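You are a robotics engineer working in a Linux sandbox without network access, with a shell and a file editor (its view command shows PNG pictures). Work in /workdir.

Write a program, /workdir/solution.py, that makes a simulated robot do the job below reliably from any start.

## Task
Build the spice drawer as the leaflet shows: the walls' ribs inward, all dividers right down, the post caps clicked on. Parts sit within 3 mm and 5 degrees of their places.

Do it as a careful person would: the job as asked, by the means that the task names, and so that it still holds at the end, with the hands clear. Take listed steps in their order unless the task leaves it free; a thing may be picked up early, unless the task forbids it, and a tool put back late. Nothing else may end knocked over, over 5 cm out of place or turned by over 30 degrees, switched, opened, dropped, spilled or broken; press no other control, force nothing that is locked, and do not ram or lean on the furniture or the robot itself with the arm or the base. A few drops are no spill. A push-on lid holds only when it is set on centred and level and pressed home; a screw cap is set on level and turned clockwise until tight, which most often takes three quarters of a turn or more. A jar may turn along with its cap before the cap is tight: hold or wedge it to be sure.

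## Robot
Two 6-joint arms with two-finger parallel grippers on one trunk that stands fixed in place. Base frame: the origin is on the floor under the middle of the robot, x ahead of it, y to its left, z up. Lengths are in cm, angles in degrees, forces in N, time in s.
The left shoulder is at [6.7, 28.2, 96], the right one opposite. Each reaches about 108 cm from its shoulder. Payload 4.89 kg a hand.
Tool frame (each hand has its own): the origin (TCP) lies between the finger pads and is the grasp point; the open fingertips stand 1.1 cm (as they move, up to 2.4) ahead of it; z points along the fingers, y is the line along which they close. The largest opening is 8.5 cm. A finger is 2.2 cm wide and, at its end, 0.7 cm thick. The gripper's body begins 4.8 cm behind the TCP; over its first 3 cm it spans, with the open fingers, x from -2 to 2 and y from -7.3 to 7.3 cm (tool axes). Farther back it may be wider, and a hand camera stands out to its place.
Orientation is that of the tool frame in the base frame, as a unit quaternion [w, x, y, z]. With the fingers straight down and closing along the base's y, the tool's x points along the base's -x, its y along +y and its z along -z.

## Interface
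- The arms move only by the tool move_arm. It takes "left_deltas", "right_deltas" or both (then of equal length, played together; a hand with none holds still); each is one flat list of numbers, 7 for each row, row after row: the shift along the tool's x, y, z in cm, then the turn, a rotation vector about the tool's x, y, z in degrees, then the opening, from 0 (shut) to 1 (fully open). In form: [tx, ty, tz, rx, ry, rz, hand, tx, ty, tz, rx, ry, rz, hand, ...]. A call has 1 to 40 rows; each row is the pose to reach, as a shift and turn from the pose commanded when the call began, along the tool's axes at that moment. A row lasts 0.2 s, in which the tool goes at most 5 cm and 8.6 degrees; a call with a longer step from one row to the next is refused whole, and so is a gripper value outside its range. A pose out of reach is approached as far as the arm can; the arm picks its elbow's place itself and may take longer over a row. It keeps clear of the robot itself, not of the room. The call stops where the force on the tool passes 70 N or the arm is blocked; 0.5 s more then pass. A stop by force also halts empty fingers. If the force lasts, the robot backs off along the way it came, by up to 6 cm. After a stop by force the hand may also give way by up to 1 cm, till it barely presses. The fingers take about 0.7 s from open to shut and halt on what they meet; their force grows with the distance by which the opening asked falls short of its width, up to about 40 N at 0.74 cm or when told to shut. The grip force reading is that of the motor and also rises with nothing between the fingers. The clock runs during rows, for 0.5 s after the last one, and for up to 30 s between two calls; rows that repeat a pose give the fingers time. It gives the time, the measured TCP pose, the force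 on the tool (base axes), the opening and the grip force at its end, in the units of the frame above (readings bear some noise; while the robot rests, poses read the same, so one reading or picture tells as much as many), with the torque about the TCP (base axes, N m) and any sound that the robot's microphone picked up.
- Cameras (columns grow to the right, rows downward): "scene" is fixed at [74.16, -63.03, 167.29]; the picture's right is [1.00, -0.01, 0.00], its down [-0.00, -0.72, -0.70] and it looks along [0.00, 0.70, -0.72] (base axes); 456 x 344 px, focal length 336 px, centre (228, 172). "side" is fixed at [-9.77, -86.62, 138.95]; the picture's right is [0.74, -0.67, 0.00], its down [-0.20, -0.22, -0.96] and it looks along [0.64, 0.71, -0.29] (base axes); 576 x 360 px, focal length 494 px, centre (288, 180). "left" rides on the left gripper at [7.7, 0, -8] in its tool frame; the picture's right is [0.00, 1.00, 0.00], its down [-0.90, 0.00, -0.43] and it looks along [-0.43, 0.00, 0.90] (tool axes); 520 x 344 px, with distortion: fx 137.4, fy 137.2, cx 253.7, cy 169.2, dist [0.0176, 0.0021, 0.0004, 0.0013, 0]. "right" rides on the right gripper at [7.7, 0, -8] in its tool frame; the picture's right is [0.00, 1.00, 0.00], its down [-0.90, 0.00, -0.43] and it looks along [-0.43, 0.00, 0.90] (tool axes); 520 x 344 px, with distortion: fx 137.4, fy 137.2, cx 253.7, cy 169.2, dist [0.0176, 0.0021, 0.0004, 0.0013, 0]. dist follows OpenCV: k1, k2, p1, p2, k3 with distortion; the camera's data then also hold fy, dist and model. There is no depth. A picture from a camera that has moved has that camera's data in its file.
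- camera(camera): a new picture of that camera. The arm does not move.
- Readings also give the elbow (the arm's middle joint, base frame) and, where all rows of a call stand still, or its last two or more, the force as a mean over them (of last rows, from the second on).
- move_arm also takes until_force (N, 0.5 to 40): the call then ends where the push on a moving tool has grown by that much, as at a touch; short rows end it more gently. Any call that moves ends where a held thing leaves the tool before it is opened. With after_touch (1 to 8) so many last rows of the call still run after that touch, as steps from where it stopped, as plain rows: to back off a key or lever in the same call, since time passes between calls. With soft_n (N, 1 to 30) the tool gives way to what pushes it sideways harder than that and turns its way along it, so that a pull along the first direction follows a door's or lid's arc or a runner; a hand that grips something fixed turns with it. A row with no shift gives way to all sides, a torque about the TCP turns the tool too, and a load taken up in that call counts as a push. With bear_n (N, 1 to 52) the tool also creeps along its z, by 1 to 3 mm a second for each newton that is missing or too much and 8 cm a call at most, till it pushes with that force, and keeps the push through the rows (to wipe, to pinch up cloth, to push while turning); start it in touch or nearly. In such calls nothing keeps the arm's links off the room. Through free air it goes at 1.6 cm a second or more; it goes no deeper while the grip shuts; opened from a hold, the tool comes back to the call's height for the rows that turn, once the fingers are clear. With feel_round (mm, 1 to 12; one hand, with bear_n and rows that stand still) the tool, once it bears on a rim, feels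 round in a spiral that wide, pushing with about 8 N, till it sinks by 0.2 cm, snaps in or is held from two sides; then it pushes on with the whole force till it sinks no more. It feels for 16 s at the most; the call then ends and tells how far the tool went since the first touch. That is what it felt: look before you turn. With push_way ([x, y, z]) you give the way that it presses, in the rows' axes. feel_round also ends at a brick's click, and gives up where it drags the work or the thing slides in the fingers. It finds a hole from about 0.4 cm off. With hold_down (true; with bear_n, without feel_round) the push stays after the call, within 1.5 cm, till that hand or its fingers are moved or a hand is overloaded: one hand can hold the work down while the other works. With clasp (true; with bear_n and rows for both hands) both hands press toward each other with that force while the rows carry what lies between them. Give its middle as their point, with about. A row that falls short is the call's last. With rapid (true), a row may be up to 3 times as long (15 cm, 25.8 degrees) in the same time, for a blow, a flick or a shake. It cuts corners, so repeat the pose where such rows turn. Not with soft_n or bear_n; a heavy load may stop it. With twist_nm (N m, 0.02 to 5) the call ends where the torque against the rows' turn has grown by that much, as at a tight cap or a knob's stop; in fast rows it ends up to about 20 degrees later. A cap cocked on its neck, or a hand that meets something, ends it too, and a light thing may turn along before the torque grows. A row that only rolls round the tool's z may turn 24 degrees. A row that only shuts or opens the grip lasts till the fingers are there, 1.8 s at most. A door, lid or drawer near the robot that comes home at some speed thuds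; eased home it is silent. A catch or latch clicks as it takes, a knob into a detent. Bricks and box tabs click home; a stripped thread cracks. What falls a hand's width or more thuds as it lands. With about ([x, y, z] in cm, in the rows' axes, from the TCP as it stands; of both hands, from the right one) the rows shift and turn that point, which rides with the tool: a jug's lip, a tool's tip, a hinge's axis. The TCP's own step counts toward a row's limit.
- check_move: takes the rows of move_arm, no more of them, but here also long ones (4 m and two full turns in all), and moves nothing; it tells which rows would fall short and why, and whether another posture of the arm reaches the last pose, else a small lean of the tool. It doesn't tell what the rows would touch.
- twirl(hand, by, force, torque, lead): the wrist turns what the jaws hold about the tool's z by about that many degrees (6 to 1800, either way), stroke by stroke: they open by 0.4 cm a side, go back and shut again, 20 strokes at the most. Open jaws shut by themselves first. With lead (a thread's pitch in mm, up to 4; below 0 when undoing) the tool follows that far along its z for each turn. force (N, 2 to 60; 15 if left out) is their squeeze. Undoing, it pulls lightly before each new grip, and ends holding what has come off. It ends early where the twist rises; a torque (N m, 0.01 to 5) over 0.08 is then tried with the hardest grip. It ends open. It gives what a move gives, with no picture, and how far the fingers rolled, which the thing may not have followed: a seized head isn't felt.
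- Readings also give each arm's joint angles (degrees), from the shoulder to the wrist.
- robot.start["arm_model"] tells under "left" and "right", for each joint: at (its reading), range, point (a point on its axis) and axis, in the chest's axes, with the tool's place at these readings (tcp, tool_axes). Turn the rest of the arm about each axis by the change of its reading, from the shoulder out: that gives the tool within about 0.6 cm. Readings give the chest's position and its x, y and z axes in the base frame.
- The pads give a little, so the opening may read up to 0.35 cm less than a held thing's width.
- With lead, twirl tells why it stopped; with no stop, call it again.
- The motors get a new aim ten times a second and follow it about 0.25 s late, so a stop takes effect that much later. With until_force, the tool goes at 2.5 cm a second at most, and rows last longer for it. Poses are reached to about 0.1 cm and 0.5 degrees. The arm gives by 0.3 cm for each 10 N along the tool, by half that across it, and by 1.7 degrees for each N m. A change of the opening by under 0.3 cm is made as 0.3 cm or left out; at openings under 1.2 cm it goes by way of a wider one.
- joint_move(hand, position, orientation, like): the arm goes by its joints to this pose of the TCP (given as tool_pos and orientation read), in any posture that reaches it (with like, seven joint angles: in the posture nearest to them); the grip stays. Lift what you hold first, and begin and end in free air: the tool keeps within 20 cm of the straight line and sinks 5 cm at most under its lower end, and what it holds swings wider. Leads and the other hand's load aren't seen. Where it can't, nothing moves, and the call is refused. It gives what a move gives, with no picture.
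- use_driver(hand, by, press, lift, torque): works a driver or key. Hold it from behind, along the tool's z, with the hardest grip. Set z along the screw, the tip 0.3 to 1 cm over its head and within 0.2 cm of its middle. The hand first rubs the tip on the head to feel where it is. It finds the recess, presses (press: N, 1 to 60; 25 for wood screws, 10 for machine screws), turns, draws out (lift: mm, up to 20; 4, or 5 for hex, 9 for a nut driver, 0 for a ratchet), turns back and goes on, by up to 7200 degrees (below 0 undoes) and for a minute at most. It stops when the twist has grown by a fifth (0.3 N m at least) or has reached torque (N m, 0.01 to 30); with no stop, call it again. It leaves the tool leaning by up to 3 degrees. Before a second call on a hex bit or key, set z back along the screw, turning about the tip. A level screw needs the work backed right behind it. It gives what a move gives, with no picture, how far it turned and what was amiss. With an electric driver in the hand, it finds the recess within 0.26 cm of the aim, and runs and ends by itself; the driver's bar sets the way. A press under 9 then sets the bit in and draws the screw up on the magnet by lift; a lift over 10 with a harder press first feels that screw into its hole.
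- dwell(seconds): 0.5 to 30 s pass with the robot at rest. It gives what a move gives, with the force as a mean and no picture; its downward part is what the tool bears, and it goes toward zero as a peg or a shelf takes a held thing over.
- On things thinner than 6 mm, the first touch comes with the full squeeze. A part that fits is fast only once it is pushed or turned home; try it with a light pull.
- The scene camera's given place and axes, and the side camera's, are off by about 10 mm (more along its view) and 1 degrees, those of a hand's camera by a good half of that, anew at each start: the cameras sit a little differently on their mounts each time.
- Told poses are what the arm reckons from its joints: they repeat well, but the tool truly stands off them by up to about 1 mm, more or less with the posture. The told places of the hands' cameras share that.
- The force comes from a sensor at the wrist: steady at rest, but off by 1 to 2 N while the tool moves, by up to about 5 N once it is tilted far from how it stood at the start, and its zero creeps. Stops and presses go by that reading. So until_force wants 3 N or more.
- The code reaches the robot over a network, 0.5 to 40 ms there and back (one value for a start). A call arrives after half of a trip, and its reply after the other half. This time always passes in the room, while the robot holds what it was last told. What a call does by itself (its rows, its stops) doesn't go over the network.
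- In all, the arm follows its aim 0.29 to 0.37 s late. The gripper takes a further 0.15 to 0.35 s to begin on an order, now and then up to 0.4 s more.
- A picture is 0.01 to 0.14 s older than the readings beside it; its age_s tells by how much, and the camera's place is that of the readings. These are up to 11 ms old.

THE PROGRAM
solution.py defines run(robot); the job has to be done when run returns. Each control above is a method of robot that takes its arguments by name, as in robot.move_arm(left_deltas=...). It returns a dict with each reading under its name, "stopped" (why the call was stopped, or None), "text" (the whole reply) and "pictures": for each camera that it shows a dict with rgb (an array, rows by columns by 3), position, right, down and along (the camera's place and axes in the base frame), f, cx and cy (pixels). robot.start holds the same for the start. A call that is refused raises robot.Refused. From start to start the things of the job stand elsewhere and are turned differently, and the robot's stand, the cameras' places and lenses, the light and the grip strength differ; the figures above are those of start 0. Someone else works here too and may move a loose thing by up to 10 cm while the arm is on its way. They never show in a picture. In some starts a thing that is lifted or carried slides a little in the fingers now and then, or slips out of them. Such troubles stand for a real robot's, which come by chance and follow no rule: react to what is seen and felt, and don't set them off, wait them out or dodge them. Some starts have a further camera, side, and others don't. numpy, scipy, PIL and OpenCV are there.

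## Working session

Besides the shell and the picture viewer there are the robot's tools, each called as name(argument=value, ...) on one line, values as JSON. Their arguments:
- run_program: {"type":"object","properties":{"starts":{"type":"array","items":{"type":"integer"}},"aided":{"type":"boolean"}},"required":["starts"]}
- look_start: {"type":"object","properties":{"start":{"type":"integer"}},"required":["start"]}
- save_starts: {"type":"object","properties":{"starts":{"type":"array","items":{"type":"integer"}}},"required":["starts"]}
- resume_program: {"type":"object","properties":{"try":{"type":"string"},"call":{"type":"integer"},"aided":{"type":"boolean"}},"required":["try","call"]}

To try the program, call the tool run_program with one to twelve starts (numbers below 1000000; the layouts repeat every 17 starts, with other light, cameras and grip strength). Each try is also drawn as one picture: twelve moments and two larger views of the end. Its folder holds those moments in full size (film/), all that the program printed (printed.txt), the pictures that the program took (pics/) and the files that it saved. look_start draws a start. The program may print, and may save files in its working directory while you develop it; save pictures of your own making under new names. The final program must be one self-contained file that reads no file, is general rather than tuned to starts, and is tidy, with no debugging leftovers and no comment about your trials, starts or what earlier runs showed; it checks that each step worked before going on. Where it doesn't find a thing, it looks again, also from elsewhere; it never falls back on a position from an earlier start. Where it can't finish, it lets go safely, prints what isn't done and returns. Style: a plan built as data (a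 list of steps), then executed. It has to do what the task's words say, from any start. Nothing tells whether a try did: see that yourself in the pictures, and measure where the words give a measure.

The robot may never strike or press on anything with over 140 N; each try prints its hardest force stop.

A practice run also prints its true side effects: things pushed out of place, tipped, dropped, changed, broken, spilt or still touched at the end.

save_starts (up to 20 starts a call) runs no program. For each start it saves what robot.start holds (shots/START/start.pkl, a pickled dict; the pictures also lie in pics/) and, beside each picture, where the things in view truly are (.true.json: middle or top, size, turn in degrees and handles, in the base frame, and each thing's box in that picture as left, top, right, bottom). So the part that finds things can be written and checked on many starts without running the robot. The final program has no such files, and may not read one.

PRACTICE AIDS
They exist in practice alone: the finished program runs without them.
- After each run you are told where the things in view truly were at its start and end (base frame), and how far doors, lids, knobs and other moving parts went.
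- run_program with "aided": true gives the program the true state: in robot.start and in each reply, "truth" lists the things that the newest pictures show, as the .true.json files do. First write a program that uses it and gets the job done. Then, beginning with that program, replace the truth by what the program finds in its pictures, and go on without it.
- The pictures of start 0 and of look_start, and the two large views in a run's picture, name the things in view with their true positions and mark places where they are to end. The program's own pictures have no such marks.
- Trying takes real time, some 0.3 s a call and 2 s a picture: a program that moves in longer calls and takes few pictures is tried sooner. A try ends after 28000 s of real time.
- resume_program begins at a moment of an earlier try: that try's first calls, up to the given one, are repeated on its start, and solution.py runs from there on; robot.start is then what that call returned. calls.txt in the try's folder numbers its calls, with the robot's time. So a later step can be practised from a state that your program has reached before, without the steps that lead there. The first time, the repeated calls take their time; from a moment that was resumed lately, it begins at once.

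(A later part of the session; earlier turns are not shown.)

```bash
cd /workdir; cat src/00_head* src/10_geo* src/20_kit* src/30_arm*
```

```text
"""Builds the spice drawer with two arms and their hand cameras.

Every solid is a set of boxes; the same boxes serve to keep clear of things, to tell what
hides what, and to give the edges that are fitted to the pictures. Lengths are in cm, angles
in degrees, forces in N. The plan is a list of steps at the end of the file.
"""
import copy
import re

import cv2
import numpy as np
from scipy.optimize import linear_sum_assignment
from scipy.sparse.csgraph import shortest_path
from scipy.spatial.transform import Rotation
from scipy.special import expit


class Trouble(Exception):
    """A step did not work out."""


class Lost(Trouble):
    """A part is not where it was thought to be."""


class NoWay(Trouble):
    """An arm cannot get to a pose."""
# ---------------------------------------------------------------------------------- geometry
# Poses are 4 x 4 matrices, single or stacked. A box is the matrix that maps the cube from
# -1 to 1 onto it.

NOTHING = np.zeros((0, 4, 4))


def grid(*values):
    """All combinations of the values, as one array for each argument."""
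    return np.array(np.meshgrid(*values), float).reshape(len(values), -1)


def vector(x=0.0, y=0.0, z=0.0):
    return np.stack(np.broadcast_arrays(x, y, z), -1).astype(float)


def length(vectors):
    return np.linalg.norm(vectors, axis=-1)


def unit(vectors):
    return vectors / np.maximum(length(vectors), 1e-12)[..., None]


def dot(a, b):
    return (a * b).sum(-1)


def frame(x_axis, y_axis, z_axis, origin):
    top = np.stack(np.broadcast_arrays(x_axis, y_axis, z_axis, origin), -1)
    return np.concatenate([top, np.broadcast_to([0.0, 0, 0, 1], (*top.shape[:-2], 1, 4))], -2)


def from_twist(twist):
    """The pose for a shift and a rotation vector."""
    twist = np.asarray(twist, float)
    axes = Rotation.from_rotvec(twist[..., 3:].reshape(-1, 3), degrees=True).as_matrix()
    axes = axes.reshape(*twist.shape[:-1], 3, 3)
    return frame(axes[..., 0], axes[..., 1], axes[..., 2], twist[..., :3])


def to_twist(poses):
    turns = Rotation.from_matrix(poses[..., :3, :3].reshape(-1, 3, 3)).as_rotvec(degrees=True)
    return np.concatenate([spot(poses), turns.reshape(spot(poses).shape)], -1)


def shift(x=0.0, y=0.0, z=0.0):
    return frame(*np.eye(3), vector(x, y, z))


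def turn(x=0.0, y=0.0, z=0.0):
    turns = vector(x, y, z)
    return from_twist(np.concatenate([0 * turns, turns], -1))


def spot(poses):
    return poses[..., :3, 3]


def between(a, b):
    """Pose b in the axes of pose a."""
    return np.linalg.inv(a) @ b


def carry(pose, points):
    return points @ pose[:3, :3].T + spot(pose)


def chain(*stacks):
    """All products that take one pose from each stack."""
    out = np.eye(4)[None]
    for stack in stacks:
        out = (out[:, None] @ np.reshape(stack, (-1, 4, 4))).reshape(-1, 4, 4)
    return out


def box(x, y, z):
    """A box from three spans, each a pair of limits or a half width."""
    low, high = np.array([(-s, s) if np.isscalar(s) else s for s in (x, y, z)], float).T
    return frame(*np.diag(abs(high - low) / 2), (low + high) / 2)


def swollen(boxes, by):
    out = np.array(boxes)
    out[..., :3, :3] *= 1 + by / np.linalg.norm(out[..., :3, :3], axis=-2, keepdims=True)
    return out


def lowest(boxes):
    """The height of the lowest corner of each set of boxes."""
    return (boxes[..., 2, 3] - abs(boxes[..., 2, :3]).sum(-1)).min(-1)


def inside(points, boxes):
    out = np.zeros(len(points), bool)
    for one in boxes:
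        out |= (abs(carry(np.linalg.inv(one), points)) < 1).all(1)
    return out


def screened(eye, points, boxes):
    """Which points a box hides from the eye."""
    to_cube = np.linalg.inv(swollen(boxes, -0.04)).astype(np.float32)
    start = (to_cube[:, :3, :3] @ eye + spot(to_cube)).astype(np.float32)[..., None]
    rate = 1 / (to_cube[:, :3, :3] @ (points - eye).T.astype(np.float32) + 1e-9)
    enter, leave = (-start * rate - abs(rate)).max(1), (-start * rate + abs(rate)).min(1)
    return ((enter < leave) & (enter < 1) & (enter > 0)).any(0)


def separation(a, b):
    """For pairs of boxes, the widest gap along any separating axis; negative in overlap."""
    u, v = a[:, :3, :3].swapaxes(1, 2), b[:, :3, :3].swapaxes(1, 2)
    sides = np.concatenate([u, v], 1)
    crossed = np.cross(u[:, :, None], v[:, None]).reshape(-1, 9, 3) + 1e-9
    axes = unit(np.concatenate([sides, crossed], 1))
    spans = abs(axes @ sides.swapaxes(1, 2)).sum(-1)
    return (abs(dot(axes, (spot(b) - spot(a))[:, None])) - spans).max(-1)


def clearance(moving, fixed, enough=2.5):
    """For each set of moving boxes, its distance from the fixed ones, up to enough."""
    out = np.full(len(moving), float(enough))
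    for first in range(0, len(moving), 300):
        some, near = moving[first:first + 300], True
        for k in range(3):
            extents = abs(some[..., k, :3]).sum(-1)[..., None] + abs(fixed[:, k, :3]).sum(-1)
            near = near & (abs(some[..., k, 3, None] - fixed[:, k, 3]) < extents + enough)
        sets, movers, others = np.nonzero(near)
        np.minimum.at(out, first + sets, separation(some[sets, movers], fixed[others]))
    return out
# --------------------------------------------------------------------------------------- kit
# A part's z points up as it is built in, and the fingers close along its y. Its origin is the
# middle of the face that it rests on; the base's origin is the middle of its top.

def creases(solids, cuts):
    """Points on the edges of the solids less the cuts, each with the edge's direction."""
    found = []
    for one in [*solids, *cuts]:
        for k in range(3):
            along, u, v = np.roll(one[:3, :3].T, -k, 0)
            count = round(4 * length(along) ** 0.5)
            line = spot(one) + np.outer((2 * np.arange(count) + 1) / count - 1, along)
            corners = [(i, j) for i in (-1, 1) for j in (-1, 1)]
            points = np.concatenate([line + i * u + j * v for i, j in corners])
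            around = [points + 0.02 * (i * unit(u) + j * unit(v)) for i, j in corners]
            filled = sum(inside(p, solids) & ~inside(p, cuts) for p in around)
            found += [[*p, *unit(along)] for p in points[filled % 2 == 1]]
    return np.array(found)


def rim(radius, height, count):
    hoop = turn(z=np.arange(count) * 360 / count) @ shift(x=radius, z=height)
    return np.hstack([spot(hoop), hoop[:, :3, 1]])


def placed(edges, pose):
    return carry(pose, edges[:, :3]), edges[:, 3:] @ pose[:3, :3].T


class Kind:
    """The shape of a part. Spins leave it as it is; flips leave it nearly so."""

    def __init__(self, name, solids, cuts=(), spins=2, edges=None, wooden=False):
        self.name, self.wooden = name, wooden
        self.solids = np.array(solids)
        self.length, self.width, self.height = 2 * np.diag(self.solids[0])[:3]
        self.top = (self.solids[:, 2, 3] + self.solids[:, 2, 2]).max()
        self.edges = creases(self.solids, cuts) if edges is None else edges
        self.outline = creases(self.solids[:1], ()) if self.width < 1 else self.edges
        self.spins = turn(z=np.arange(spins) * 360 / spins)
        self.flips = chain(turn(z=[0, 180] if spins == 1 else 0),
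                           [np.eye(4), shift(z=self.height) @ turn(y=180)])

    def joined(self, other, pose):
        """This shape with another one set on it."""
        edges = np.vstack([self.edges, np.hstack(placed(other.edges, pose))])
        return Kind(self.name, [*self.solids, *(pose @ other.solids)], edges=edges)


def wall(name, span, slots):
    ribs = [box((x + s * 0.35, x + s * 0.75), (0.4, 1.1), (0, 5)) for x in slots for s in (-1, 1)]
    return Kind(name, [box(span / 2, 0.4, (0, 7)), *ribs], spins=1)


def divider(name, span, slots, heights):
    cuts = [box((x - 0.35, x + 0.35), 0.3, heights) for x in slots]
    return Kind(name, [box(span / 2, 0.3, (0, 5))], cuts, wooden=True)


CORNERS = [(12, 15), (12, -15), (-12, 15), (-12, -15)]
ROWS = (0, 5.8, -5.8)
COLUMNS = (2.92, -2.92, 8.76, -8.76)
QUARTERS = turn(z=np.arange(4) * 90)

BASE = Kind("base", [box(13.8, 16.8, (-1.6, 0))],
            [shift(x, y) @ box(0.675, 0.675, (-1.6, 0)) for x, y in CORNERS])
BASE.edges = BASE.edges[BASE.edges[:, 2] > -0.01]
POST = Kind("post",
            [box(1.4, 1.4, (0, 7)), box(0.625, 0.625, (-1.2, 0)), box(0.37, 0.37, (7, 7.9))],
            QUARTERS @ box((0.6, 1.4), 0.45, (0, 7)), spins=4)
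CAP = Kind("cap", turn(z=np.arange(4) * 45) @ box(1.25, 0.52, (0, 1.2)), spins=24,
           edges=np.vstack([rim(1.36, 0.06, 24), rim(1.33, 1.15, 24)]))
CAP.length, CAP.width, CAP.top = 2.8, 2.8, 1.3
LONG_WALL = wall("long wall", 28.6, COLUMNS)
SHORT_WALL = wall("short wall", 22.6, ROWS)
LONG_DIVIDER = divider("long divider", 29.0, COLUMNS, (2.5, 5))
CROSS_DIVIDER = divider("cross divider", 23.0, ROWS, (0, 2.5))
WALLS = (LONG_WALL, SHORT_WALL)
DIVIDERS = (LONG_DIVIDER, CROSS_DIVIDER)

# The places of the parts on the base; a wall's ribs are on its +y side.
HOMES = {
    POST: [shift(x, y) for x, y in CORNERS],
    LONG_WALL: [shift(x=-12) @ turn(z=-90), shift(x=12) @ turn(z=90)],
    SHORT_WALL: [shift(y=15) @ turn(z=180), shift(y=-15)],
    CAP: [shift(x, y, 7) for x, y in CORNERS],
    LONG_DIVIDER: [shift(x=x) @ turn(z=90) for x in ROWS],
    CROSS_DIVIDER: [shift(y=y) for y in COLUMNS],
}

# The work place, measured from the base as it is laid out.
WORKTOP = 91.0
FURNITURE = np.array([
    box((-20.3, 43), (-200, 46.5), (-90, -1.6)),         # counter
    box((43, 60), 200, (-90, 150)),                      # wall
    box((10, 43), (-200, 50), (49.5, 130)),              # wall cabinet
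    box((5.5, 10), (-200, 50), (52.5, 130)),             # its handles
    box((-20, 43), (-200, -50), (-1.6, 4)),              # the neighbouring kit
    box((21, 43), (-200, -45), (-1.6, 25)),              # its leaflet
    shift(22.6, 0, -1.6) @ turn(y=31.3) @ box((-0.1, 6), 22, (0, 31.5)),    # the leaflet
])
STANDS = np.array([
    box((-15.2, -11.5), (22.5, 33), (-1.6, 0)),          # post holders
    box((-15.2, -11.5), (-33, -22.5), (-1.6, 0)),
    box((0.4, 13.6), (19.5, 38), (-1.6, 0.9)),           # racks
    box((-2.2, 16.4), (-41.5, -19.5), (-1.6, 0.9)),
])


class Thing:
    """Something whose pose is found from pictures: a part, or a camera on its mount."""

    def __init__(self, kind, pose):
        self.kind, self.pose = kind, pose

    @property
    def boxes(self):
        return self.pose @ self.kind.solids

    @property
    def middle(self):
        return spot(self.pose @ shift(z=self.kind.height / 2))
# --------------------------------------------------------------------------------------- arms
# A posture is (azimuth, shoulder, elbow, pitch, lean, roll) in radians.

UPPER_ARM, FOREARM, WRIST_SIDE, WRIST_OUT, HAND = 42.5, 39.2, 13.3, 10.0, 24.2
WIDEST = 8.5
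STIFFNESS = 20
UP = vector(z=1)
DOWN = turn(y=180)
CAMERA = shift(7.7, 0, -8) @ turn(y=-25.43) @ turn(z=90)


def fingertip(gap):
    """How far the fingertips stand ahead of the TCP."""
    return np.sqrt(5.75 ** 2 - (gap / 2 - 0.55) ** 2) - 3.3


def hand_boxes(gap):
    """The hand in tool axes; the first four boxes are the fingers."""
    tip, half = fingertip(gap), gap / 2
    halves = np.array([box(1.1, (half, half + 0.85), (tip - 1, tip)),
                       box(1.1, (half, half + 1.3), (tip - 3.8, tip - 1)),
                       box(1.6, (half, half + 3), (tip - 5.8, tip - 3.7)),
                       box(2, (0, 4.4 + 0.68 * half), (-6.5, min(tip - 5.8, -3.8)))])
    return np.array([*(side @ one for one in halves for side in turn(z=[0, 180])),
                     box(2, 6.4 + 0.21 * half, (-10, -6.3)),
                     box(4, 4, (-31, -7.8)),
                     box((3, 10.5), 2.4, (-12.8, -7.2)),
                     box((-5.7, -3), 2.6, (-12.8, -7.8))])


def effort(poses):
    """The rows at full speed from the first pose to each later one."""
    steps = to_twist(between(poses[:-1], poses[1:]))
    rows = np.maximum(length(steps[:, :3]) / 4.5, length(steps[:, 3:]) / 7.8)
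    return np.r_[0, np.cumsum(rows + 1e-9)]


def eased(poses, pace):
    """Shares of the way along the poses, one a row, that start and end gently."""
    rows = effort(poses) / pace
    count = np.arange(1, np.ceil(rows[-1] + 2) + 1)
    speed = np.minimum(np.minimum(count, count[::-1]) / 3, 1)
    return np.interp(np.cumsum(speed) / speed.sum() * rows[-1], rows,
                     np.linspace(0, 1, len(poses)))


class Arm:
    def __init__(self, robot, name):
        self.robot, self.name = robot, name
        self.side = 1 if name == "left" else -1
        self.shoulder = vector(6, 42 * self.side, 96)
        self.reply, self.bias = robot.start, np.eye(4)
        self.aim = self.pose
        self.opening = min(self.gap, WIDEST)
        self.mount = Thing(None, np.eye(4))
        self.held = self.hold = self.view = None
        self.clicks = 0

    @property
    def pose(self):
        w, x, y, z = self.reply[f"{self.name}_orientation"]
        axes = Rotation.from_quat([x, y, z, w]).as_matrix()
        return self.bias @ frame(*axes.T, np.array(self.reply[f"{self.name}_tool_pos"], float))

    @property
    def gap(self):
        return float(self.reply[f"{self.name}_finger_gap"])

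    @property
    def pitch(self):
        """By how much a load on one end of the held part turns it off its aim."""
        return to_twist(between(self.aim @ self.hold, self.pose @ self.hold))[4]

    def posture(self, poses):
        """The postures for tool poses, and whether each is within reach and range."""
        x, y, z = (poses[..., :3, k] for k in range(3))
        wrist = spot(poses) - HAND * z - self.shoulder
        radius = np.maximum(length(wrist[..., :2]), WRIST_SIDE)
        azimuth = (np.arctan2(wrist[..., 1], wrist[..., 0])
                   + self.side * np.arcsin(WRIST_SIDE / radius))
        ahead = vector(np.cos(azimuth), np.sin(azimuth))
        pitch = np.arctan2(dot(z, ahead), -z[..., 2])
        out = ahead * np.cos(pitch)[..., None] + UP * np.sin(pitch)[..., None]
        u, v = dot(wrist - WRIST_OUT * out, ahead), (wrist - WRIST_OUT * out)[..., 2]
        bend = (u * u + v * v - UPPER_ARM ** 2 - FOREARM ** 2) / (2 * UPPER_ARM * FOREARM)
        elbow = np.arccos(np.clip(bend, -1, 1))
        lift = np.arctan2(u, v) - np.arctan2(FOREARM * np.sin(elbow),
                                             UPPER_ARM + FOREARM * np.cos(elbow))
        lean = np.arcsin(np.clip(dot(z, np.cross(UP, ahead)), -1, 1))
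        roll = np.arctan2(-dot(y, out), -dot(x, out))
        angles = np.stack([azimuth, lift, elbow, pitch, lean, roll], -1)
        low, high = np.radians([(-80, -60, 14, -75, -68, -171), (80, 100, 150, 100, 68, 171)])
        return angles, ((angles > low) & (angles < high)).all(-1) & (wrist[..., 0] > 22)

    def strain(self, poses):
        """How far the wrist is bent for tool poses; infinite where the arm cannot get."""
        angles, reached = self.posture(poses)
        return np.where(reached, dot(angles[..., 3:] ** 2, (1, 1.5, 0.2)), np.inf)

    def skeleton(self, angles):
        """For postures, the tool's poses and the boxes of the arm's links."""
        azimuth, lift, elbow, pitch, lean, roll = np.degrees(np.moveaxis(angles, -1, 0))
        inward = -self.side
        upper = shift(*self.shoulder) @ turn(z=azimuth) @ turn(y=lift)
        fore = upper @ shift(z=UPPER_ARM) @ turn(y=elbow)
        wrist = fore @ shift(0, inward * WRIST_SIDE, FOREARM) @ turn(y=-lift - elbow - pitch)
        tool = wrist @ shift(x=WRIST_OUT) @ turn(x=lean) @ DOWN @ turn(z=-roll) @ shift(z=HAND)
        links = [upper @ box(6.5, (inward * 6, inward * 21), (-6, UPPER_ARM + 6.5)),
                 fore @ box(5.5, 7, (-6, FOREARM + 4.5)),
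                 wrist @ box(4.8, (-inward * WRIST_SIDE, 0), 4.8),
                 wrist @ box((-6, WRIST_OUT), 4.8, 4.8)]
        return tool, np.stack(links, -3)

    def sweep(self, poses, gap):
        """The boxes of the arm and hand at each of the tool poses."""
        links = self.skeleton(self.posture(poses)[0])[1]
        return np.concatenate([links, poses[:, None] @ hand_boxes(gap)], 1)

    def boxes(self):
        return self.sweep(self.pose[None], self.gap)[0]

    def play(self, poses, **options):
        """Runs through the tool poses, one a row. Returns False if the call was stopped."""
        for first in range(0, len(poses), 40):
            batch = poses[first:first + 40]
            rows = np.c_[to_twist(between(self.aim, batch)), [self.opening / WIDEST] * len(batch)]
            try:
                self.reply = self.robot.move_arm(
                    **{f"{self.name}_deltas": rows.ravel().tolist()}, **options)
            except self.robot.Refused as refusal:
                raise Trouble(f"a move was refused: {refusal}") from refusal
            self.aim = self.pose if self.reply["stopped"] else batch[-1]
            self.clicks += len(re.findall(r"heard:.*(snap|click)", self.reply["text"]))
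            if self.held:
                self.held.pose = self.pose @ self.hold
                if self.gap < 0.3 or "left the tool" in str(self.reply["stopped"]):
                    name, self.held = self.held.kind.name, None
                    raise Lost(f"a {name} slipped out of the {self.name} hand")
            if self.reply["stopped"]:
                return False
        return True

    def glide(self, poses):
        """Plays a way through free air, and checks that the tool came to its end."""
        done = self.play(np.array([*poses, poses[-1]]))
        miss = to_twist(between(self.aim, self.pose))
        close = length(miss[:3]) < 0.3 and length(miss[3:]) < 1
        self.aim = self.aim @ from_twist(0.4 * miss) if close else self.pose
        if not done or length(miss[:3]) > 1 or length(miss[3:]) > 2.5:
            raise Trouble(f"the {self.name} arm was held up")

    def line(self, goal, pace):
        """The rows of a straight way to the goal."""
        shares = eased(np.array([self.aim, goal]), pace)
        return self.aim @ from_twist(shares[:, None] * to_twist(between(self.aim, goal)))

    def feel(self, goal, force, pace=0.1):
        """Goes straight toward the goal till the push grows by force. Returns the way left."""
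        start, way = self.aim, to_twist(between(self.aim, goal))
        if not self.play(self.line(goal, pace), until_force=force):
            gone = spot(between(start, self.pose))
            self.aim = start @ from_twist(way * dot(gone, way[:3]) / dot(way[:3], way[:3]))
        return length(spot(goal) - spot(self.pose))

    def grip(self, opening):
        if opening != self.opening:
            self.opening = opening
            self.play(np.array([self.aim] * 3))

    def press(self, force):
        """From a touch, bears down with about this force and eases off again. Returns the
        tool's pose under the load."""
        rows = shift(z=np.linspace(0, -force / STIFFNESS, 2 + round(force / 6))) @ self.aim
        self.play(np.array([*rows[1:], rows[-1]]))
        loaded = self.pose
        self.play(self.line(shift(z=loaded[2, 3] - rows[0][2, 3]) @ rows[0], 0.15))
        return loaded
```

```bash
cd /workdir; cat src/40_vis* src/50_cell*
```

```text
# ------------------------------------------------------------------------------------ vision

def squares(v):
    """The six distinct products of a vector's components."""
    return v[..., [0, 1, 2, 0, 0, 1]] * v[..., [0, 1, 2, 1, 2, 2]]


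class View:
    """An undistorted picture of a hand camera, with the arms that stood in it."""

    def __init__(self, picture, arm, arms):
        u, _, v = np.linalg.svd(np.array([picture[k] for k in ("right", "down", "along")]))
        self.told = arm.bias @ frame(*(u @ v), np.array(picture["position"], float))
        self.mount, self.arms = arm.mount, arms
        self.lens = np.array([[picture["f"], 0, picture["cx"]],
                              [0, picture["fy"], picture["cy"]], [0, 0, 1]])
        rgb = np.asarray(picture["rgb"], np.float32)
        maps = cv2.initUndistortRectifyMap(self.lens, np.array(picture["dist"], float), None,
                                           self.lens, rgb.shape[1::-1], cv2.CV_32FC1)
        self.image = cv2.remap(rgb, *maps, cv2.INTER_CUBIC,
                               borderMode=cv2.BORDER_REPLICATE)
        self.filled = cv2.erode(cv2.remap(np.ones_like(maps[0]), *maps, cv2.INTER_NEAREST),
                                np.ones((7, 7)), borderValue=0)
        steps = length(self.image[2:] - self.image[:-2]) / 2
        self.faint = 1.5 + 1.5 * np.percentile(steps, 30)

    @property
    def pose(self):
        return self.told @ self.mount.pose

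    def project(self, points):
        scaled = carry(np.linalg.inv(self.pose), points) @ self.lens.T
        return np.where(scaled[..., 2:] > 1, scaled[..., :2] / np.maximum(scaled[..., 2:], 1), -9)

    @staticmethod
    def sample(image, pixels, how=cv2.INTER_LINEAR):
        return cv2.remap(image, pixels.astype(np.float32), None, how)

    def shows(self, points, directions, solids):
        """Which of these edge points are in sight."""
        eye = spot(self.pose)
        seen = ((self.sample(self.filled, self.project(points)[None])[0] > 0.5)
                & (abs(dot(unit(points - eye), directions)) < 0.96))
        seen[seen] = ~screened(eye, points[seen], np.concatenate([self.arms, solids]))
        return seen

    def slant(self, points, directions):
        """Where edge points lie in the picture, which way the edge and its normal run there,
        and by how many pixels the edge moves for each cm."""
        pixels = self.project(points)
        rates = (self.project(points[:, None] + 0.01 * np.eye(3)) - pixels[:, None]) / 0.01
        along = unit((directions[:, :, None] * rates).sum(1))
        across = along[:, ::-1] * (-1, 1)
        return pixels, along, across, dot(rates, across[:, None])

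    def match(self, points, directions, reach):
        """Seeks the picture's edge beside each edge point. Gives the offset in pixels, how sure
        the match is, and the rates of slant."""
        pixels, along, across, rates = self.slant(points, directions)
        steps = np.arange(-reach - 1, reach + 1.1, 0.5)
        line = pixels[:, None] + steps[:, None] * across[:, None]
        strips = [self.sample(self.image, line + k * along[:, None], cv2.INTER_CUBIC)
                  for k in (-1, 0, 1)]
        profile = sum(strips) / 3
        slope = length(profile[:, 2:] - profile[:, :-2])
        skew = length(strips[2] - strips[0])[:, 2:-2] / 2
        left, middle, right = slope[:, :-2], slope[:, 1:-1], slope[:, 2:]
        sure = np.maximum(middle - 2 * skew - self.faint / 2, 0)
        sure = sure / (sure + self.faint * reach ** 2 / 2.25) * (middle >= left) * (middle > right)
        best = np.arange(len(points)), (sure * np.exp(-(steps[2:-2] / reach) ** 2)).argmax(1)
        bulge = np.minimum(left - 2 * middle + right, -1e-6)[best]
        offset = steps[2:-2][best[1]] + np.clip((left - right)[best] / bulge, -1, 1) / 4
        return offset, sure[best], rates

    def edge_tensors(self, blur):
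        """For each pixel, a quadratic form that tells how well a direction in space runs along
        the picture's edge there."""
        smooth = cv2.GaussianBlur(self.image, (0, 0), 0.7)
        dy, dx = np.gradient(smooth, axis=(0, 1))
        slope = np.sqrt(dot(dx, dx) + dot(dy, dy))
        angle = np.arctan2(2 * dot(dx, dy), dot(dx, dx) - dot(dy, dy)) / 2
        pixels = np.dstack(np.indices(slope.shape)[::-1])
        across = np.dstack([np.cos(angle), np.sin(angle)])
        crest = ((slope >= self.sample(slope, pixels + across))
                 & (slope >= self.sample(slope, pixels - across))
                 & (slope > self.faint) & (self.filled > 0))
        to_room = self.pose[:3, :3] @ np.linalg.inv(self.lens)
        rays = unit(vector(*pixels[crest].T, 1) @ to_room.T)
        normals = unit(np.cross(rays, vector(-across[crest, 1], across[crest, 0]) @ to_room.T))
        weight = (1 - self.faint / slope[crest]) * ~screened(
            spot(self.pose), spot(self.pose) + 22 * rays, swollen(self.arms, 0.3))
        tensors = np.zeros((*slope.shape, 6), np.float32)
        tensors[crest] = weight[:, None] * (squares(np.cross(normals, rays)) - squares(normals))
        return cv2.GaussianBlur(tensors, (0, 0), blur) * 2.5 * blur


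def leverage(pose, points, rates):
    """The pixels by which edges move for each cm and degree of a twist of the pose."""
    rates = rates @ pose[:3, :3]
    return np.hstack([rates, np.radians(np.cross(carry(np.linalg.inv(pose), points), rates))])


def sightings(part, view, solids, reach):
    points, directions = placed(part.kind.edges, part.pose)
    seen = view.shows(points, directions, solids)
    if not seen.any():
        return points[seen], np.zeros(0), np.zeros(0), points[seen]
    return points[seen], *view.match(points[seen], directions[seen], reach)


def refine(doubts, views, others, reaches=(3, 2, 1.5)):
    """Fits the poses of parts and camera mounts to the pictures' edges. Doubts gives, for each
    of them, how far it may be off along and about its own axes. Others may hide them."""
    things = list(doubts)
    parts = [thing for thing in things if thing.kind]
    first = np.array([thing.pose for thing in things])
    stiffness = np.concatenate([doubts[thing] for thing in things]) ** -2.0
    for reach in reaches:
        solids = np.concatenate([others, *(part.boxes for part in parts)])
        found = []
        for view in views:
            for part in parts:
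                points, offset, sure, rates = sightings(part, view, solids, reach)
                levers = np.zeros((len(points), len(things), 6))
                levers[:, things.index(part)] = leverage(part.pose, points, rates)
                if view.mount in doubts:
                    levers[:, things.index(view.mount)] = -leverage(view.pose, points, rates)
                found.append((levers.reshape(-1, 6 * len(things)), offset, sure))
        levers, offset, sure = (np.concatenate(column) for column in zip(*found))
        moved = to_twist(between(first, np.array([thing.pose for thing in things]))).ravel()
        step = np.zeros(len(moved))
        for softness in (0.6, 0.4, 0.3, 0.25, 0.2):
            weight = 2 * sure / (1 + ((offset - levers @ step) / (softness * reach)) ** 2)
            step = np.linalg.solve(levers.T * weight @ levers + np.diag(stiffness),
                                   levers.T * weight @ offset - stiffness * moved)
        for thing, twist in zip(things, step.reshape(-1, 6)):
            thing.pose = thing.pose @ from_twist(twist)


def evidence(part, views, others):
    """How many of the part's edge points the pictures confirm, and how many they show."""
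    solids = np.concatenate([others, part.boxes])
    found = [sightings(part, view, solids, 1.5) for view in views]
    return (sum(sure @ np.exp(-(offset / 0.9) ** 2) for _, offset, sure, _ in found),
            sum(len(points) for points, *_ in found))


def quality(part, views, others):
    confirmed, shown = evidence(part, views, others)
    return confirmed / (shown + 10)


def settle(part, doubt, views, others, tries=8, flips=np.eye(4)[None]):
    """Fits a part from several first guesses and keeps the best fit. Returns its quality."""
    scatter = np.random.default_rng(0).uniform(-1, 1, (tries, 6)) * doubt
    scatter *= np.linspace(0, 1.5, tries)[:, None] ** 0.5
    fits = [Thing(part.kind, pose) for pose in chain(part.pose, flips, from_twist(scatter))]
    for fit in fits:
        refine({fit: doubt}, views, others, (5, 3, 2, 1.5))
    part.pose = max(fits, key=lambda fit: np.dot(evidence(fit, views, others), (1, -0.25))).pose
    refine({part: doubt}, views, others, (1.5, 1.5))
    return quality(part, views, others)


def right_colour(kind, poses, views):
    """For each pose, whether the colour seen there suits the kind."""
    crown = shift(x=np.linspace(-0.3, 0.3, 5) * kind.length, z=kind.height - 0.2)
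    points = spot(poses[:, None] @ (shift(z=np.arange(2, 7)) if kind is POST else crown))
    warmth = []
    for view in views:
        red, _, blue = np.moveaxis(view.sample(view.image, view.project(points)), -1, 0)
        seen = view.shows(points.reshape(-1, 3), 0 * UP, view.arms).reshape(red.shape)
        warmth.append(np.where(seen, (red - blue) / (red + blue + 20), np.nan))
    warmth = np.ma.masked_invalid(np.hstack(warmth))
    wood = (warmth > 0.12).mean(1).filled(np.nan)
    return wood > 0.4 if kind.wooden else wood < (0.85 if kind is POST else 0.5)


def upturned(cap, views, others):
    """Whether the dark hole shows on the face of a cap that is taken for its top."""
    vote = 0
    for view in views:
        facing = unit(spot(view.pose) - cap.middle) @ cap.pose[:3, 2]
        hole, ring = (carry(cap.pose, rim(radius, 1.22 * (facing > 0), 12)[:, :3])
                      for radius in (0.15, 0.85))
        if abs(facing) > 0.45 and view.shows(hole, 0 * UP, others).all():
            inner, outer = view.sample(view.image, view.project(np.array([hole, ring]))).mean(-1)
            vote += facing * (0.72 - inner.mean() / max(np.median(outer), 1))
    return vote > 0


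class EdgeField:
    """The edges of several pictures, cast back into the space over a patch of the worktop."""

    def __init__(self, views, low, high, pitch=0.25, blur=1.0):
        self.views, self.pitch = views, pitch
        self.tensors = [view.edge_tensors(blur) for view in views]
        self.xs, self.ys = (np.arange(a, b, pitch) for a, b in zip(low, high))
        self.layers = {}

    def layer(self, level):
        if level not in self.layers:
            grid = vector(self.xs[:, None], self.ys, WORKTOP + level * self.pitch)
            self.layers[level] = sum(view.sample(tensors, view.project(grid))
                                     for view, tensors in zip(self.views, self.tensors))
        return self.layers[level]

    def response(self, kind, attitude):
        """How well the pictures bear out a part in this attitude at each spot of the patch."""
        part = Thing(kind, attitude)
        points, directions = placed(kind.outline, attitude)
        eyes = part.middle + spot(turn(z=np.arange(6) * 60) @ shift(12, 0, 22))
        shown = np.mean([~screened(eye, points, part.boxes) for eye in eyes], 0) ** 2
        cells = np.round((points - WORKTOP * UP) / self.pitch).astype(int)
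        forms = (squares(directions) * (1, 1, 1, 2, 2, 2)).astype(np.float32)
        margin, size = abs(cells[:, :2]).max(), (len(self.xs), len(self.ys))
        total, fields = np.zeros(np.add(size, 2 * margin), np.float32), {}
        for (i, j, level), form, share in zip(cells, forms, shown):
            if share > 0.2:
                key = (level, *form.round(2))
                if key not in fields:
                    fields[key] = self.layer(level) @ form
                total[margin - i:margin - i + size[0], margin - j:margin - j + size[1]] += (
                    np.float32(share) * fields[key])
        return total[margin:-margin, margin:-margin] / shown[shown > 0.2].sum()

    def candidates(self, kind, attitudes, count, spacing=1.0):
        """The likeliest poses of a part, best first."""
        best = np.full((len(self.xs), len(self.ys)), -9, np.float32)
        choice = np.zeros(best.shape, int)
        for k, attitude in enumerate(attitudes):
            response = self.response(kind, attitude)
            choice[response > best] = k
            best = np.maximum(best, response)
        window = np.ones((2 * round(spacing / self.pitch) + 1,) * 2)
        i, j = np.nonzero(best >= cv2.dilate(best, window))
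        order = np.argsort(-best[i, j])[:count]
        i, j = i[order], j[order]
        return shift(self.xs[i], self.ys[j]) @ attitudes[choice[i, j]]
# ------------------------------------------------------------------------------------ moving

class Cell:
    """The robot and what it knows to stand around it."""

    def __init__(self, robot):
        self.robot = robot
        self.arms = [Arm(robot, "left"), Arm(robot, "right")]
        self.parts, self.base, self.layout = [], None, None
        self.fixed = np.array([box((50, 150), 200, (0, WORKTOP + 10)),
                               box((75, 150), 200, (WORKTOP + 50, 250))])
        self.random = np.random.default_rng(0)

    def other(self, arm):
        return self.arms[self.arms[0] is arm]

    def solids(self, without=()):
        things = [thing for thing in (self.base, *self.parts) if thing and thing not in without]
        return np.concatenate([self.fixed, *(thing.boxes for thing in things)])

    def sweep(self, arm, poses):
        """The boxes of the arm, its hand and its load at each of the tool poses."""
        if not arm.held:
            return arm.sweep(poses, arm.opening)
        load = poses[:, None] @ arm.hold @ arm.held.kind.solids
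        return np.concatenate([arm.sweep(poses, arm.gap), load], 1)

    def room(self, arm, poses, alone=False):
        """The arm's distance from everything else at each pose; -1 where it cannot get."""
        others = [self.solids([arm.held])]
        if not alone:
            others.append(swollen(self.other(arm).boxes(), 1.5))
        free = clearance(self.sweep(arm, poses), np.concatenate(others))
        return np.where(arm.posture(poses)[1], free, -1)

    def park(self, arm):
        berth = shift(48, 50 * arm.side, WORKTOP + 26) @ turn(y=-15) @ DOWN
        if length(spot(arm.aim) - spot(berth)) > 1:
            self.follow_route(arm, berth)

    def make_way(self, arm, poses):
        """Parks the other arm if it is idle and stands where this one is going."""
        other = self.other(arm)
        if not other.held and clearance(self.sweep(arm, poses), other.boxes(), 5).min() < 4:
            self.park(other)

    def waypoints(self, arm, ends, count):
        """Free poses above, behind and between the two ends of a way."""
        backs, ups = grid((0, -4, -10), (3, 6, 9, 13))
        near = [*chain(shift(backs, 0, ups), ends), *chain(ends, shift(z=[-4, -9]))]
        first, last = arm.posture(ends)[0]
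        shares = self.random.uniform(-0.4, 1.4, (count, 1)).clip(0, 1)
        angles = first + shares * (last - first)
        angles[:, 3:5] *= self.random.uniform(0, 1.2, (count, 1)).clip(0, 1)
        back = -4 if arm.held and count < 100 else -20
        offsets = self.random.uniform((back, -12, -3), (4, 12, 14), (count, 3))
        poses = np.concatenate([near, shift(*offsets.T) @ arm.skeleton(angles)[0]])
        if arm.held:
            x, y, _ = spot(between(self.layout, poses @ arm.hold)).T
            poses = poses[(x > -15) & (abs(y) < 42)]
        return poses[self.room(arm, poses) > 0.5]

    def route(self, arm, goal, count):
        """The rows of a free way to the goal through a roadmap, or None."""
        ends = np.array([arm.aim, goal])
        nodes = np.concatenate([ends, self.waypoints(arm, ends, count)]) if count else ends
        angles, slack = arm.posture(nodes)[0], self.room(arm, ends) - 0.15
        cost = 2 + np.maximum(length(spot(nodes)[:, None] - spot(nodes)) / 4.5,
                              length(angles[:, None, 3:] - angles[:, 3:]) * 7.3)

        def leg(i, j, shares):
            return arm.skeleton(angles[i] + shares[:, None] * (angles[j] - angles[i]))[0]

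        def passable(i, j):
            poses = leg(i, j, np.linspace(0, 1, int(4 * cost[i, j])))
            away = length(spot(poses)[:, None] - spot(ends))
            return (self.room(arm, poses) > np.minimum((slack + 0.1 * away).min(1), 1.5)).all()

        checked = set()
        for _ in range(4 * count + 1):
            before = shortest_path(cost, indices=1, return_predecessors=True)[1]
            if before[0] < 0:
                return None
            legs = [(0, before[0])]
            while legs[-1][1] != 1:
                legs.append((legs[-1][1], before[legs[-1][1]]))
            for i, j in legs:
                if (i, j) not in checked and not passable(i, j):
                    cost[i, j] = cost[j, i] = np.inf
                    break
                checked.add((i, j))
            else:
                pace, fine = 0.75 if arm.held else 1, np.linspace(0, 1, 40)
                return np.concatenate([leg(i, j, eased(leg(i, j, fine), pace)) for i, j in legs])
        return None

    def follow_route(self, arm, goal, counts=(0, 30, 100, 250)):
        for count in counts if self.room(arm, goal[None])[0] > 0 else ():
            rows = self.route(arm, goal, count)
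            if rows is not None:
                return arm.glide(rows)
        raise NoWay(f"the {arm.name} arm has no free way")

    def travel(self, arm, goal, **options):
        """Takes the tool through free air to the goal, with the other arm out of the way."""
        first, last = arm.posture(np.array([arm.aim, goal]))[0]
        poses = arm.skeleton(np.linspace(first, last, 8))[0]
        self.make_way(arm, chain(shift(z=[0, 6]), poses))
        self.follow_route(arm, goal, **options)

    def back_out(self, arm, distance=5):
        """Draws the hand straight back or up, whichever leaves it more room."""
        steps = np.linspace(0.2, 1, 5) * distance
        ways = [arm.aim @ shift(z=-steps), shift(z=steps) @ arm.aim,
                shift(-0.5 * steps, 0, steps) @ arm.aim, shift(x=-steps) @ arm.aim]
        rooms = np.array([self.room(arm, way) for way in ways])
        way = ways[np.argmax(rooms.mean(1) + 3 * rooms.min(1) - np.arange(4) * 0.3)]
        arm.feel(way[-1], 25)
```

```bash
cd /workdir; cat src/60_look* src/65_grasp*
```

```text
# ----------------------------------------------------------------------------------- looking
# How far a pose may be off, along and about the thing's own axes.

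FLAT_DOUBT = (0.4, 0.4, 0.02, 0.02, 0.02, 1)
HELD_DOUBT = (0.4, 0.1, 0.4, 0.7, 3, 0.7)
HOME_DOUBT = (0.2, 0.1, 0.4, 1, 1.5, 1)
MOUNT_DOUBT = (0.7,) * 6
SWAY_DOUBT = (0.08, 0.08, 0.05, 0.08, 0.08, 0.08)
SEEN = 0.3
BASE_ATTITUDES = shift(z=WORKTOP + 1.6) @ turn(z=np.arange(-30, 31, 5))

# Tool places of the survey on either side of the base: x, y, turn and forward tilt.
STATIONS = [(-8, 10, 0, 0), (-8, 26, 0, 0), (-8, 42, 0, 0), (2, 41, 0, 5), (2, 27, 0, 5),
            (8, 32, 0, 25), (4, 7, 0, 25), (-7, 7, 70, 0), (-7, 18, 150, 0), (-9, 35, 150, 0)]


def stands(part):
    """Whether a part stands straight on the worktop, on the base or in a rack."""
    return abs(part.pose[2, 2]) > 0.98 and lowest(part.boxes) < WORKTOP + 1.9


def loose_doubt(part):
    if part.kind is POST:
        return 0.5, 0.5, 0.5, 6, 6, 10
    if part.kind is CAP:
        return (0.5, 0.5, 0.002, 0.01, 0.01, 0.01) if stands(part) else (0.5, 0.5, 0.5, 8, 8, 0.01)
    return (0.8, 0.4, 0.15, 4, 0.5, 1) if stands(part) else (0.8, 0.5, 0.5, 5, 2, 2)


def attitudes(kind, fallen):
    """The ways a part may stand or lie, in families that are sought one by one."""
    def resting(levels, yaws, tips):
        poses = chain(turn(z=yaws), tips, shift(z=-kind.height / 2))
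        poses = shift(z=WORKTOP - lowest(poses[:, None] @ kind.solids)) @ poses
        return chain(shift(z=levels), poses)

    if kind is CAP and not fallen:
        return [resting([0, 1.6], 0, np.eye(4))]
    if kind is CAP:
        return [resting([2.5, 8.9], 0, np.eye(4)),
                resting([0, 1.6], np.arange(0, 180, 15), turn(y=90)),
                resting([0, 1.6], np.arange(0, 360, 20), turn(y=[35, 60]))]
    if kind is POST and fallen:
        return [resting([2.5, 5.6, 7.6], np.arange(0, 180, 9), turn(y=90)),
                resting([0, 1.6, 4.5], np.arange(0, 360, 12), turn(y=[45, 60, 75]))]
    if kind is POST:
        rolls = turn(z=[0, 22, 45, 67])
        return [resting([0, 0.4, 1.6], np.arange(0, 90, 15), np.eye(4)),
                resting([0], np.arange(0, 360, 12), chain(turn(y=28), rolls)),
                resting([0, 0.7], np.arange(0, 360, 10), turn(y=[70, 80])),
                resting([0, 0.8, 1.6], np.arange(0, 180, 9), turn(y=90))]
    if not fallen:
        return [resting([0.6], np.arange(-2.1, 2.2, 0.7), np.eye(4))]
    return [resting([0, 1.6], np.arange(0, 180, 2), np.eye(4)),
            resting([0, 1.6], np.arange(0, 180, 2), turn(x=90))]


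def nearest(views, part, count=8):
    """The views that see the part's middle from closest by."""
    views = [view for view in views if view.shows(part.middle[None], 0 * UP, view.arms)[0]] or views
    return sorted(views, key=lambda view: length(spot(view.pose) - part.middle))[:count]


class Scene(Cell):
    """Finds the parts and keeps track of them."""

    def __init__(self, robot):
        super().__init__(robot)
        self.built, self.sought = [], None

    def shoot(self, arm):
        picture = self.robot.camera(camera=arm.name)["pictures"][arm.name]
        arm.view = View(picture, arm, np.concatenate([one.boxes() for one in self.arms]))
        return arm.view

    def tour(self, arm, poses):
        """Takes a picture from each of the tool poses that the arm can get to."""
        views = []
        for pose in poses:
            if self.room(arm, pose[None], alone=True)[0] > 1:
                self.travel(arm, pose)
                views.append(self.shoot(arm))
        return views

    def survey(self, stray=0):
        views = []
        for arm in self.arms:
            x, y, yaw, tilt = (STATIONS + stray * self.random.uniform(
                (-4, -4, -25, 0), (2, 4, 25, 15), (len(STATIONS), 4))).T
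            stations = shift(x, y * arm.side, 15) @ turn(z=-yaw * arm.side) @ turn(y=-tilt) @ DOWN
            arm.grip(WIDEST)
            views += self.tour(arm, self.layout @ stations)
            self.park(arm)
        return views

    def find_base(self):
        for y in (36, 22):
            views = [view for arm in self.arms for view in
                     self.tour(arm, [shift(54, y * arm.side, WORKTOP + 26) @ turn(y=-25) @ DOWN])]
            field = EdgeField(views, (40, -60), (120, 60), pitch=0.5, blur=2.5)
            poses = field.candidates(BASE, BASE_ATTITUDES, count=5, spacing=3)
            marks = []
            for pose in poses:
                base = Thing(BASE, pose)
                for view in views:
                    view.mount = Thing(None, np.eye(4))
                refine({base: (2, 2, 0.01, 0.01, 0.01, 3), **{v.mount: MOUNT_DOUBT for v in views}},
                       views, NOTHING, (6, 4, 3, 2, 1.5))
                marks.append((quality(base, views, NOTHING), base))
            mark, base = max(marks, key=lambda pair: pair[0])
            if mark > 0.42:
                return base
        raise Trouble("the base is not to be seen")

    def calibrate(self, views):
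        """Finds how each camera sits on its hand, and brings both arms' readings to agree."""
        seen = []
        for arm in self.arms:
            own = [view for view in views if view.mount is arm.mount]
            fits = []
            for reaches in ((16, 12, 10, 8, 6, 4), (10, 8, 6, 6, 4, 4), (6, 5, 4)):
                base, arm.mount.pose = Thing(BASE, self.base.pose), np.eye(4)
                refine({base: (2, 2, 0.04, 0.01, 0.01, 3), arm.mount: MOUNT_DOUBT}, own, NOTHING,
                       (*reaches, 3, 2, 1.5, 1.5))
                fits.append((quality(base, own, NOTHING), base.pose, arm.mount.pose))
            mark, pose, arm.mount.pose = max(fits, key=lambda fit: fit[0])
            if mark < 0.45:
                raise Trouble(f"the {arm.name} camera does not show the base well")
            seen.append(pose)
        self.base.pose = seen[0] @ from_twist(to_twist(between(*seen)) / 2)
        for arm, pose in zip(self.arms, seen):
            change = self.base.pose @ np.linalg.inv(pose)
            arm.bias, arm.aim = change @ arm.bias, change @ arm.aim
            for view in views:
                if view.mount is arm.mount:
                    view.told = change @ view.told

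    def get_bearings(self):
        """Finds the base, calibrates the cameras on it and finds all the parts."""
        base = self.find_base()
        self.base, self.layout = base, base.pose
        self.fixed = self.layout @ np.array([box((-22, 25), 200, (-2, 8.5)), *FURNITURE])
        views = self.survey()
        self.calibrate(views)
        self.layout = base.pose
        self.fixed = self.layout @ np.concatenate([FURNITURE, STANDS])
        self.parts = []
        self.take_stock(views)
        if self.missing():
            self.take_stock(self.survey(stray=1))

    def shape(self, without=None):
        """The base with what is built on it."""
        shape = BASE
        for kind, number in self.built:
            if (kind, number) != without:
                shape = shape.joined(kind, HOMES[kind][number])
        return shape

    def find_frame(self, views):
        """Fits the base to new views, and seeks it farther off if it has been moved."""
        others, middle = self.solids([self.base]), spot(self.base.pose)[:2]
        fits = [Thing(self.base.kind, self.base.pose)]
        marks = [settle(fits[0], FLAT_DOUBT, views, others, 3)]
        if marks[0] < SEEN:
            field = EdgeField(views, middle - 14, middle + 14, pitch=0.5, blur=2.5)
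            for pose in field.candidates(self.base.kind, BASE_ATTITUDES, count=4, spacing=2):
                fits.append(Thing(self.base.kind, pose))
                marks.append(settle(fits[-1], np.multiply(FLAT_DOUBT, 2), views, self.fixed, 3))
        if max(marks) < 0.8 * SEEN:
            raise Lost("the base is not to be seen")
        self.base.pose = fits[np.argmax(marks)].pose

    def missing(self):
        kinds = [kind for kind, homes in HOMES.items() for _ in homes]
        for kind in [part.kind for part in self.parts] + [kind for kind, _ in self.built]:
            kinds.remove(kind)
        return kinds

    def take_stock(self, views):
        """Checks the known parts in the views of a survey and seeks the missing ones."""
        self.find_frame(nearest(views, self.base))
        for part in list(self.parts):
            mark = settle(part, loose_doubt(part), nearest(views, part), self.solids([part]), 2)
            if mark < SEEN:
                self.parts.remove(part)
        middle = spot(self.layout)[:2]
        field = EdgeField(views, middle - (23, 58), middle + (24, 50))
        for fallen in (False, True):
            for kinds in (WALLS + DIVIDERS, [CAP], [POST]):
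                self.detect(field, [kind for kind in kinds if kind in self.missing()], fallen)

    def detect(self, field, kinds, fallen):
        """Takes on the best fitting guesses for missing parts, one by one."""
        families = [(kind, field.candidates(kind, poses, 400))
                    for kind in kinds for poses in attitudes(kind, fallen)]
        families = [(kind, poses[right_colour(kind, poses, field.views)])
                    for kind, poses in families]
        pool, idle = [], 0
        while idle < 3 and any(kind in self.missing() for kind in kinds):
            known = np.concatenate([self.layout @ FURNITURE, self.base.boxes,
                                    *(part.boxes for part in self.parts)])

            def free(kind, poses):
                apart = clearance(poses[:, None] @ kind.solids[:1], known)
                back = spot(between(self.layout, poses @ shift(z=kind.height / 2)))[:, 0]
                return (apart > min(-0.5, -0.35 * kind.width)) & (back < 22.3) & (kind in self.missing())

            for k, (kind, poses) in enumerate(families):
                poses = poses[free(kind, poses)]
                families[k] = kind, poses[4:]
                for pose in poses[:4]:
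                    pool.append(Thing(kind, pose))
                    settle(pool[-1], loose_doubt(pool[-1]), nearest(field.views, pool[-1], 6),
                           self.solids(), 1, kind.flips[::2])
            pool = [part for part in pool if free(part.kind, part.pose[None])[0]]
            marks = [quality(part, nearest(field.views, part), self.solids()) for part in pool]
            ranks = [mark * part.kind.length ** 0.5 * (mark > SEEN)
                     for mark, part in zip(marks, pool)]
            idle += 1
            if any(ranks):
                part, idle = pool.pop(np.argmax(ranks)), 0
                upright = part.pose[2, 2] > 0.98
                settle(part, loose_doubt(part), nearest(field.views, part), self.solids(), 6,
                       part.kind.flips[::2] if upright else part.kind.flips)
                self.parts.append(part)

    def insight(self, view, thing, solids):
        """What a view would tell about a thing's pose, as an information matrix."""
        edges = thing.kind.edges[::len(thing.kind.edges) // 120 + 1]
        points, directions = placed(edges, thing.pose)
        seen = view.shows(points, directions, solids)
        rates = view.slant(points[seen], directions[seen])[3]
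        levers = leverage(thing.pose, points[seen],
                          rates * np.minimum(1, 10 / (length(rates)[:, None] + 1e-9)))
        return levers.T @ levers

    def look(self, arm, things, count, views=(), avoid=()):
        """Takes pictures of the things from places that tell most about the first of them."""
        views, solids = list(views), self.solids()
        known = [np.diag([4.0, 4, 4, 0.1, 0.1, 0.1]) + sum(self.insight(v, thing, solids) for v in views)
                 for thing in things]
        poses = self.vantages(arm, things[0], avoid)
        gains = []
        for pose, boxes in zip(poses, arm.sweep(poses, arm.opening)):
            view = copy.copy(arm.view)
            view.told, view.arms = pose @ CAMERA, np.concatenate([boxes, self.other(arm).boxes()])
            gains.append([self.insight(view, thing, solids) for thing in things])
        count += len(views)
        for _ in range(min(count + 2, len(poses))):
            if len(views) == count:
                break
            worth = np.linalg.slogdet(np.array(known) + gains)[1] @ (1, 0.3)[:len(things)]
            angles = arm.posture(poses)[0] - arm.posture(arm.aim)[0]
            best = np.argmax(worth - 0.8 * length(angles))
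            try:
                self.travel(arm, poses[best], counts=(0, 30))
                views.append(self.shoot(arm))
                known = np.array(known) + gains[best]
            except NoWay:
                pass
            poses, gains = np.delete(poses, best, 0), np.delete(gains, best, 0)
        return views

    def vantages(self, arm, thing, avoid):
        """Free tool poses from which the hand's camera has the thing before it."""
        heading, tilt, yaw, across, above, distance = self.random.uniform(
            (-130, 0, -160, -0.7, -0.6, 0), (130, 60, 160, 0.7, 0.05, 1), (1500, 6)).T
        distance = 12 + 0.15 * thing.kind.length + 25 * distance ** 2
        poses = turn(z=heading) @ turn(y=-tilt) @ turn(z=yaw - heading) @ DOWN
        sight = shift(*(unit(vector(across, above, 1)) * distance[:, None]).T)
        poses = shift(*(thing.middle - spot(poses @ CAMERA @ sight)).T) @ poses
        poses = poses[arm.posture(poses)[1]]
        poses = poses[self.room(arm, poses, alone=True) > 2]
        if len(avoid):
            poses = poses[clearance(arm.sweep(poses, arm.opening), avoid, 5) > 4.5]
        return poses[:90]
# ---------------------------------------------------------------------------------- grasping

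APPROACH = 5.5


def headroom(kind, pose, solids):
    """How far a part has to rise from a pose to be clear of the solids."""
    rises = np.arange(2.5, 10.1, 0.5)
    clear = clearance(shift(z=rises)[:, None] @ pose @ kind.solids, solids) > 0.95
    return rises[np.argmax(clear)]


def awkwardness(arm, tools, opening, solids, rise):
    """For each tool pose, how hard it is to come in along the fingers and to rise from there."""
    ways = [*(tools @ shift(z=-back) for back in np.linspace(0, APPROACH, 4)),
            *(shift(z=up) @ tools for up in np.linspace(rise, 0, 3, endpoint=False))]
    angles, reached = arm.posture(np.array(ways))
    cost = np.where(reached.all(0), 8 * np.maximum(0.65 - angles[..., 2].min(0), 0), np.inf)
    margins = np.r_[[0.5] * 4, [0] * 8, [0.3] * 4][:, None, None]
    for way in ways:
        left = np.isfinite(cost)
        if left.any():
            room = clearance(swollen(arm.sweep(way[left], opening), margins), solids, 0.5)
            cost[left] += np.where(room > 0.1, 0.2 / np.maximum(room, 0.1) - 0.4, np.inf)
    return cost


def pinches(x, z, tilt, width, push=0):
    """Tool poses that bring the fingertips, shut on a width along y, to points of the xz plane."""
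    return shift(x, 0, z) @ turn(y=tilt) @ DOWN @ shift(z=push - fingertip(width))


class Grasps:
    """Tool poses, in a part's axes, that grip it by one width, and what speaks against each."""

    def __init__(self, kind, width, sides, tools, flaws):
        self.kind, self.width, self.opening = kind, width, width + 1
        self.tools = chain(sides, tools)
        self.flaws = np.resize(flaws, len(self.tools))

    def costs(self, arm, pose, solids):
        """For each grasp, its cost with the part at a pose and the best spin of the part."""
        spins = self.kind.spins
        costs = awkwardness(arm, chain(pose, spins, self.tools), self.opening,
                            np.concatenate([solids, pose @ self.kind.solids]),
                            headroom(self.kind, pose, solids)).reshape(len(spins), -1)
        return costs.min(0), spins[costs.argmin(0)]


def building_grasps(kind):
    """The grasps by which a part can be built in."""
    if kind is POST:
        z, push, tilt = grid((5.8, 4.9, 4, 3, 2, 1.2, 0.4), (1, 0.3, -0.45), range(-120, 121, 15))
        x, flaws = 0, abs(tilt) / 60 + (1 - push) ** 2 + abs(z - 4.5) / 4
    elif kind is CAP:
        tilt, lift = grid(range(-48, 49, 6), (0.3, 0.55))
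        x, push = -np.sin(np.radians(tilt)), 0
        z, flaws = lift + 1.1 * abs(x), abs(tilt) / 30 + 6 * (lift - 0.3)
    else:
        x, depth, tilt = grid(np.arange(-3, 4) * 2.91, (2.9, 1.8), range(-48, 49, 8))
        z, push = kind.height - depth, 0
        flaws = abs(tilt) / 30 + (x / 5.8) ** 2 + 2.9 - depth
    return Grasps(kind, kind.width, kind.flips[::2], pinches(x, z, tilt, kind.width, push), flaws)


def rescue_grasps(kind):
    """Further sets of grasps, by which a fallen part is taken up for the other hand."""
    usual = GRASPS[kind]
    upturned = Grasps(kind, kind.width, kind.flips[1], usual.tools, usual.flaws)
    if kind is POST:
        return [usual, upturned]
    if kind is CAP:
        tilt = np.r_[-120:-59:15, 60:121:15]
        by_rim = Grasps(kind, kind.width, np.eye(4), pinches(0, 0.6, tilt, kind.width, 0.4), 1)
        return [usual, upturned, by_rim]
    x, tilt = grid(np.arange(-5, 6) * 2.1, range(-45, 46, 15))
    flaws = abs(tilt) / 20 + (x / 6) ** 2
    by_brim = Grasps(kind, kind.width, chain(kind.flips[:2], turn(z=[0, 180])),
                     pinches(x, kind.height - 1.2, tilt, kind.width), flaws + 2)
    sides = chain(shift(z=kind.height / 2), turn(x=[90, -90]), turn(z=[0, 180]))
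    z = 0.13 - kind.width / 2 + 1.1 * abs(np.sin(np.radians(tilt)))
    by_edges = Grasps(kind, kind.height, sides, pinches(x, z, tilt, kind.height), flaws)
    return [usual, upturned, by_brim, by_edges]


GRASPS = {kind: building_grasps(kind) for kind in HOMES}
RESCUES = {kind: rescue_grasps(kind) for kind in HOMES}
```

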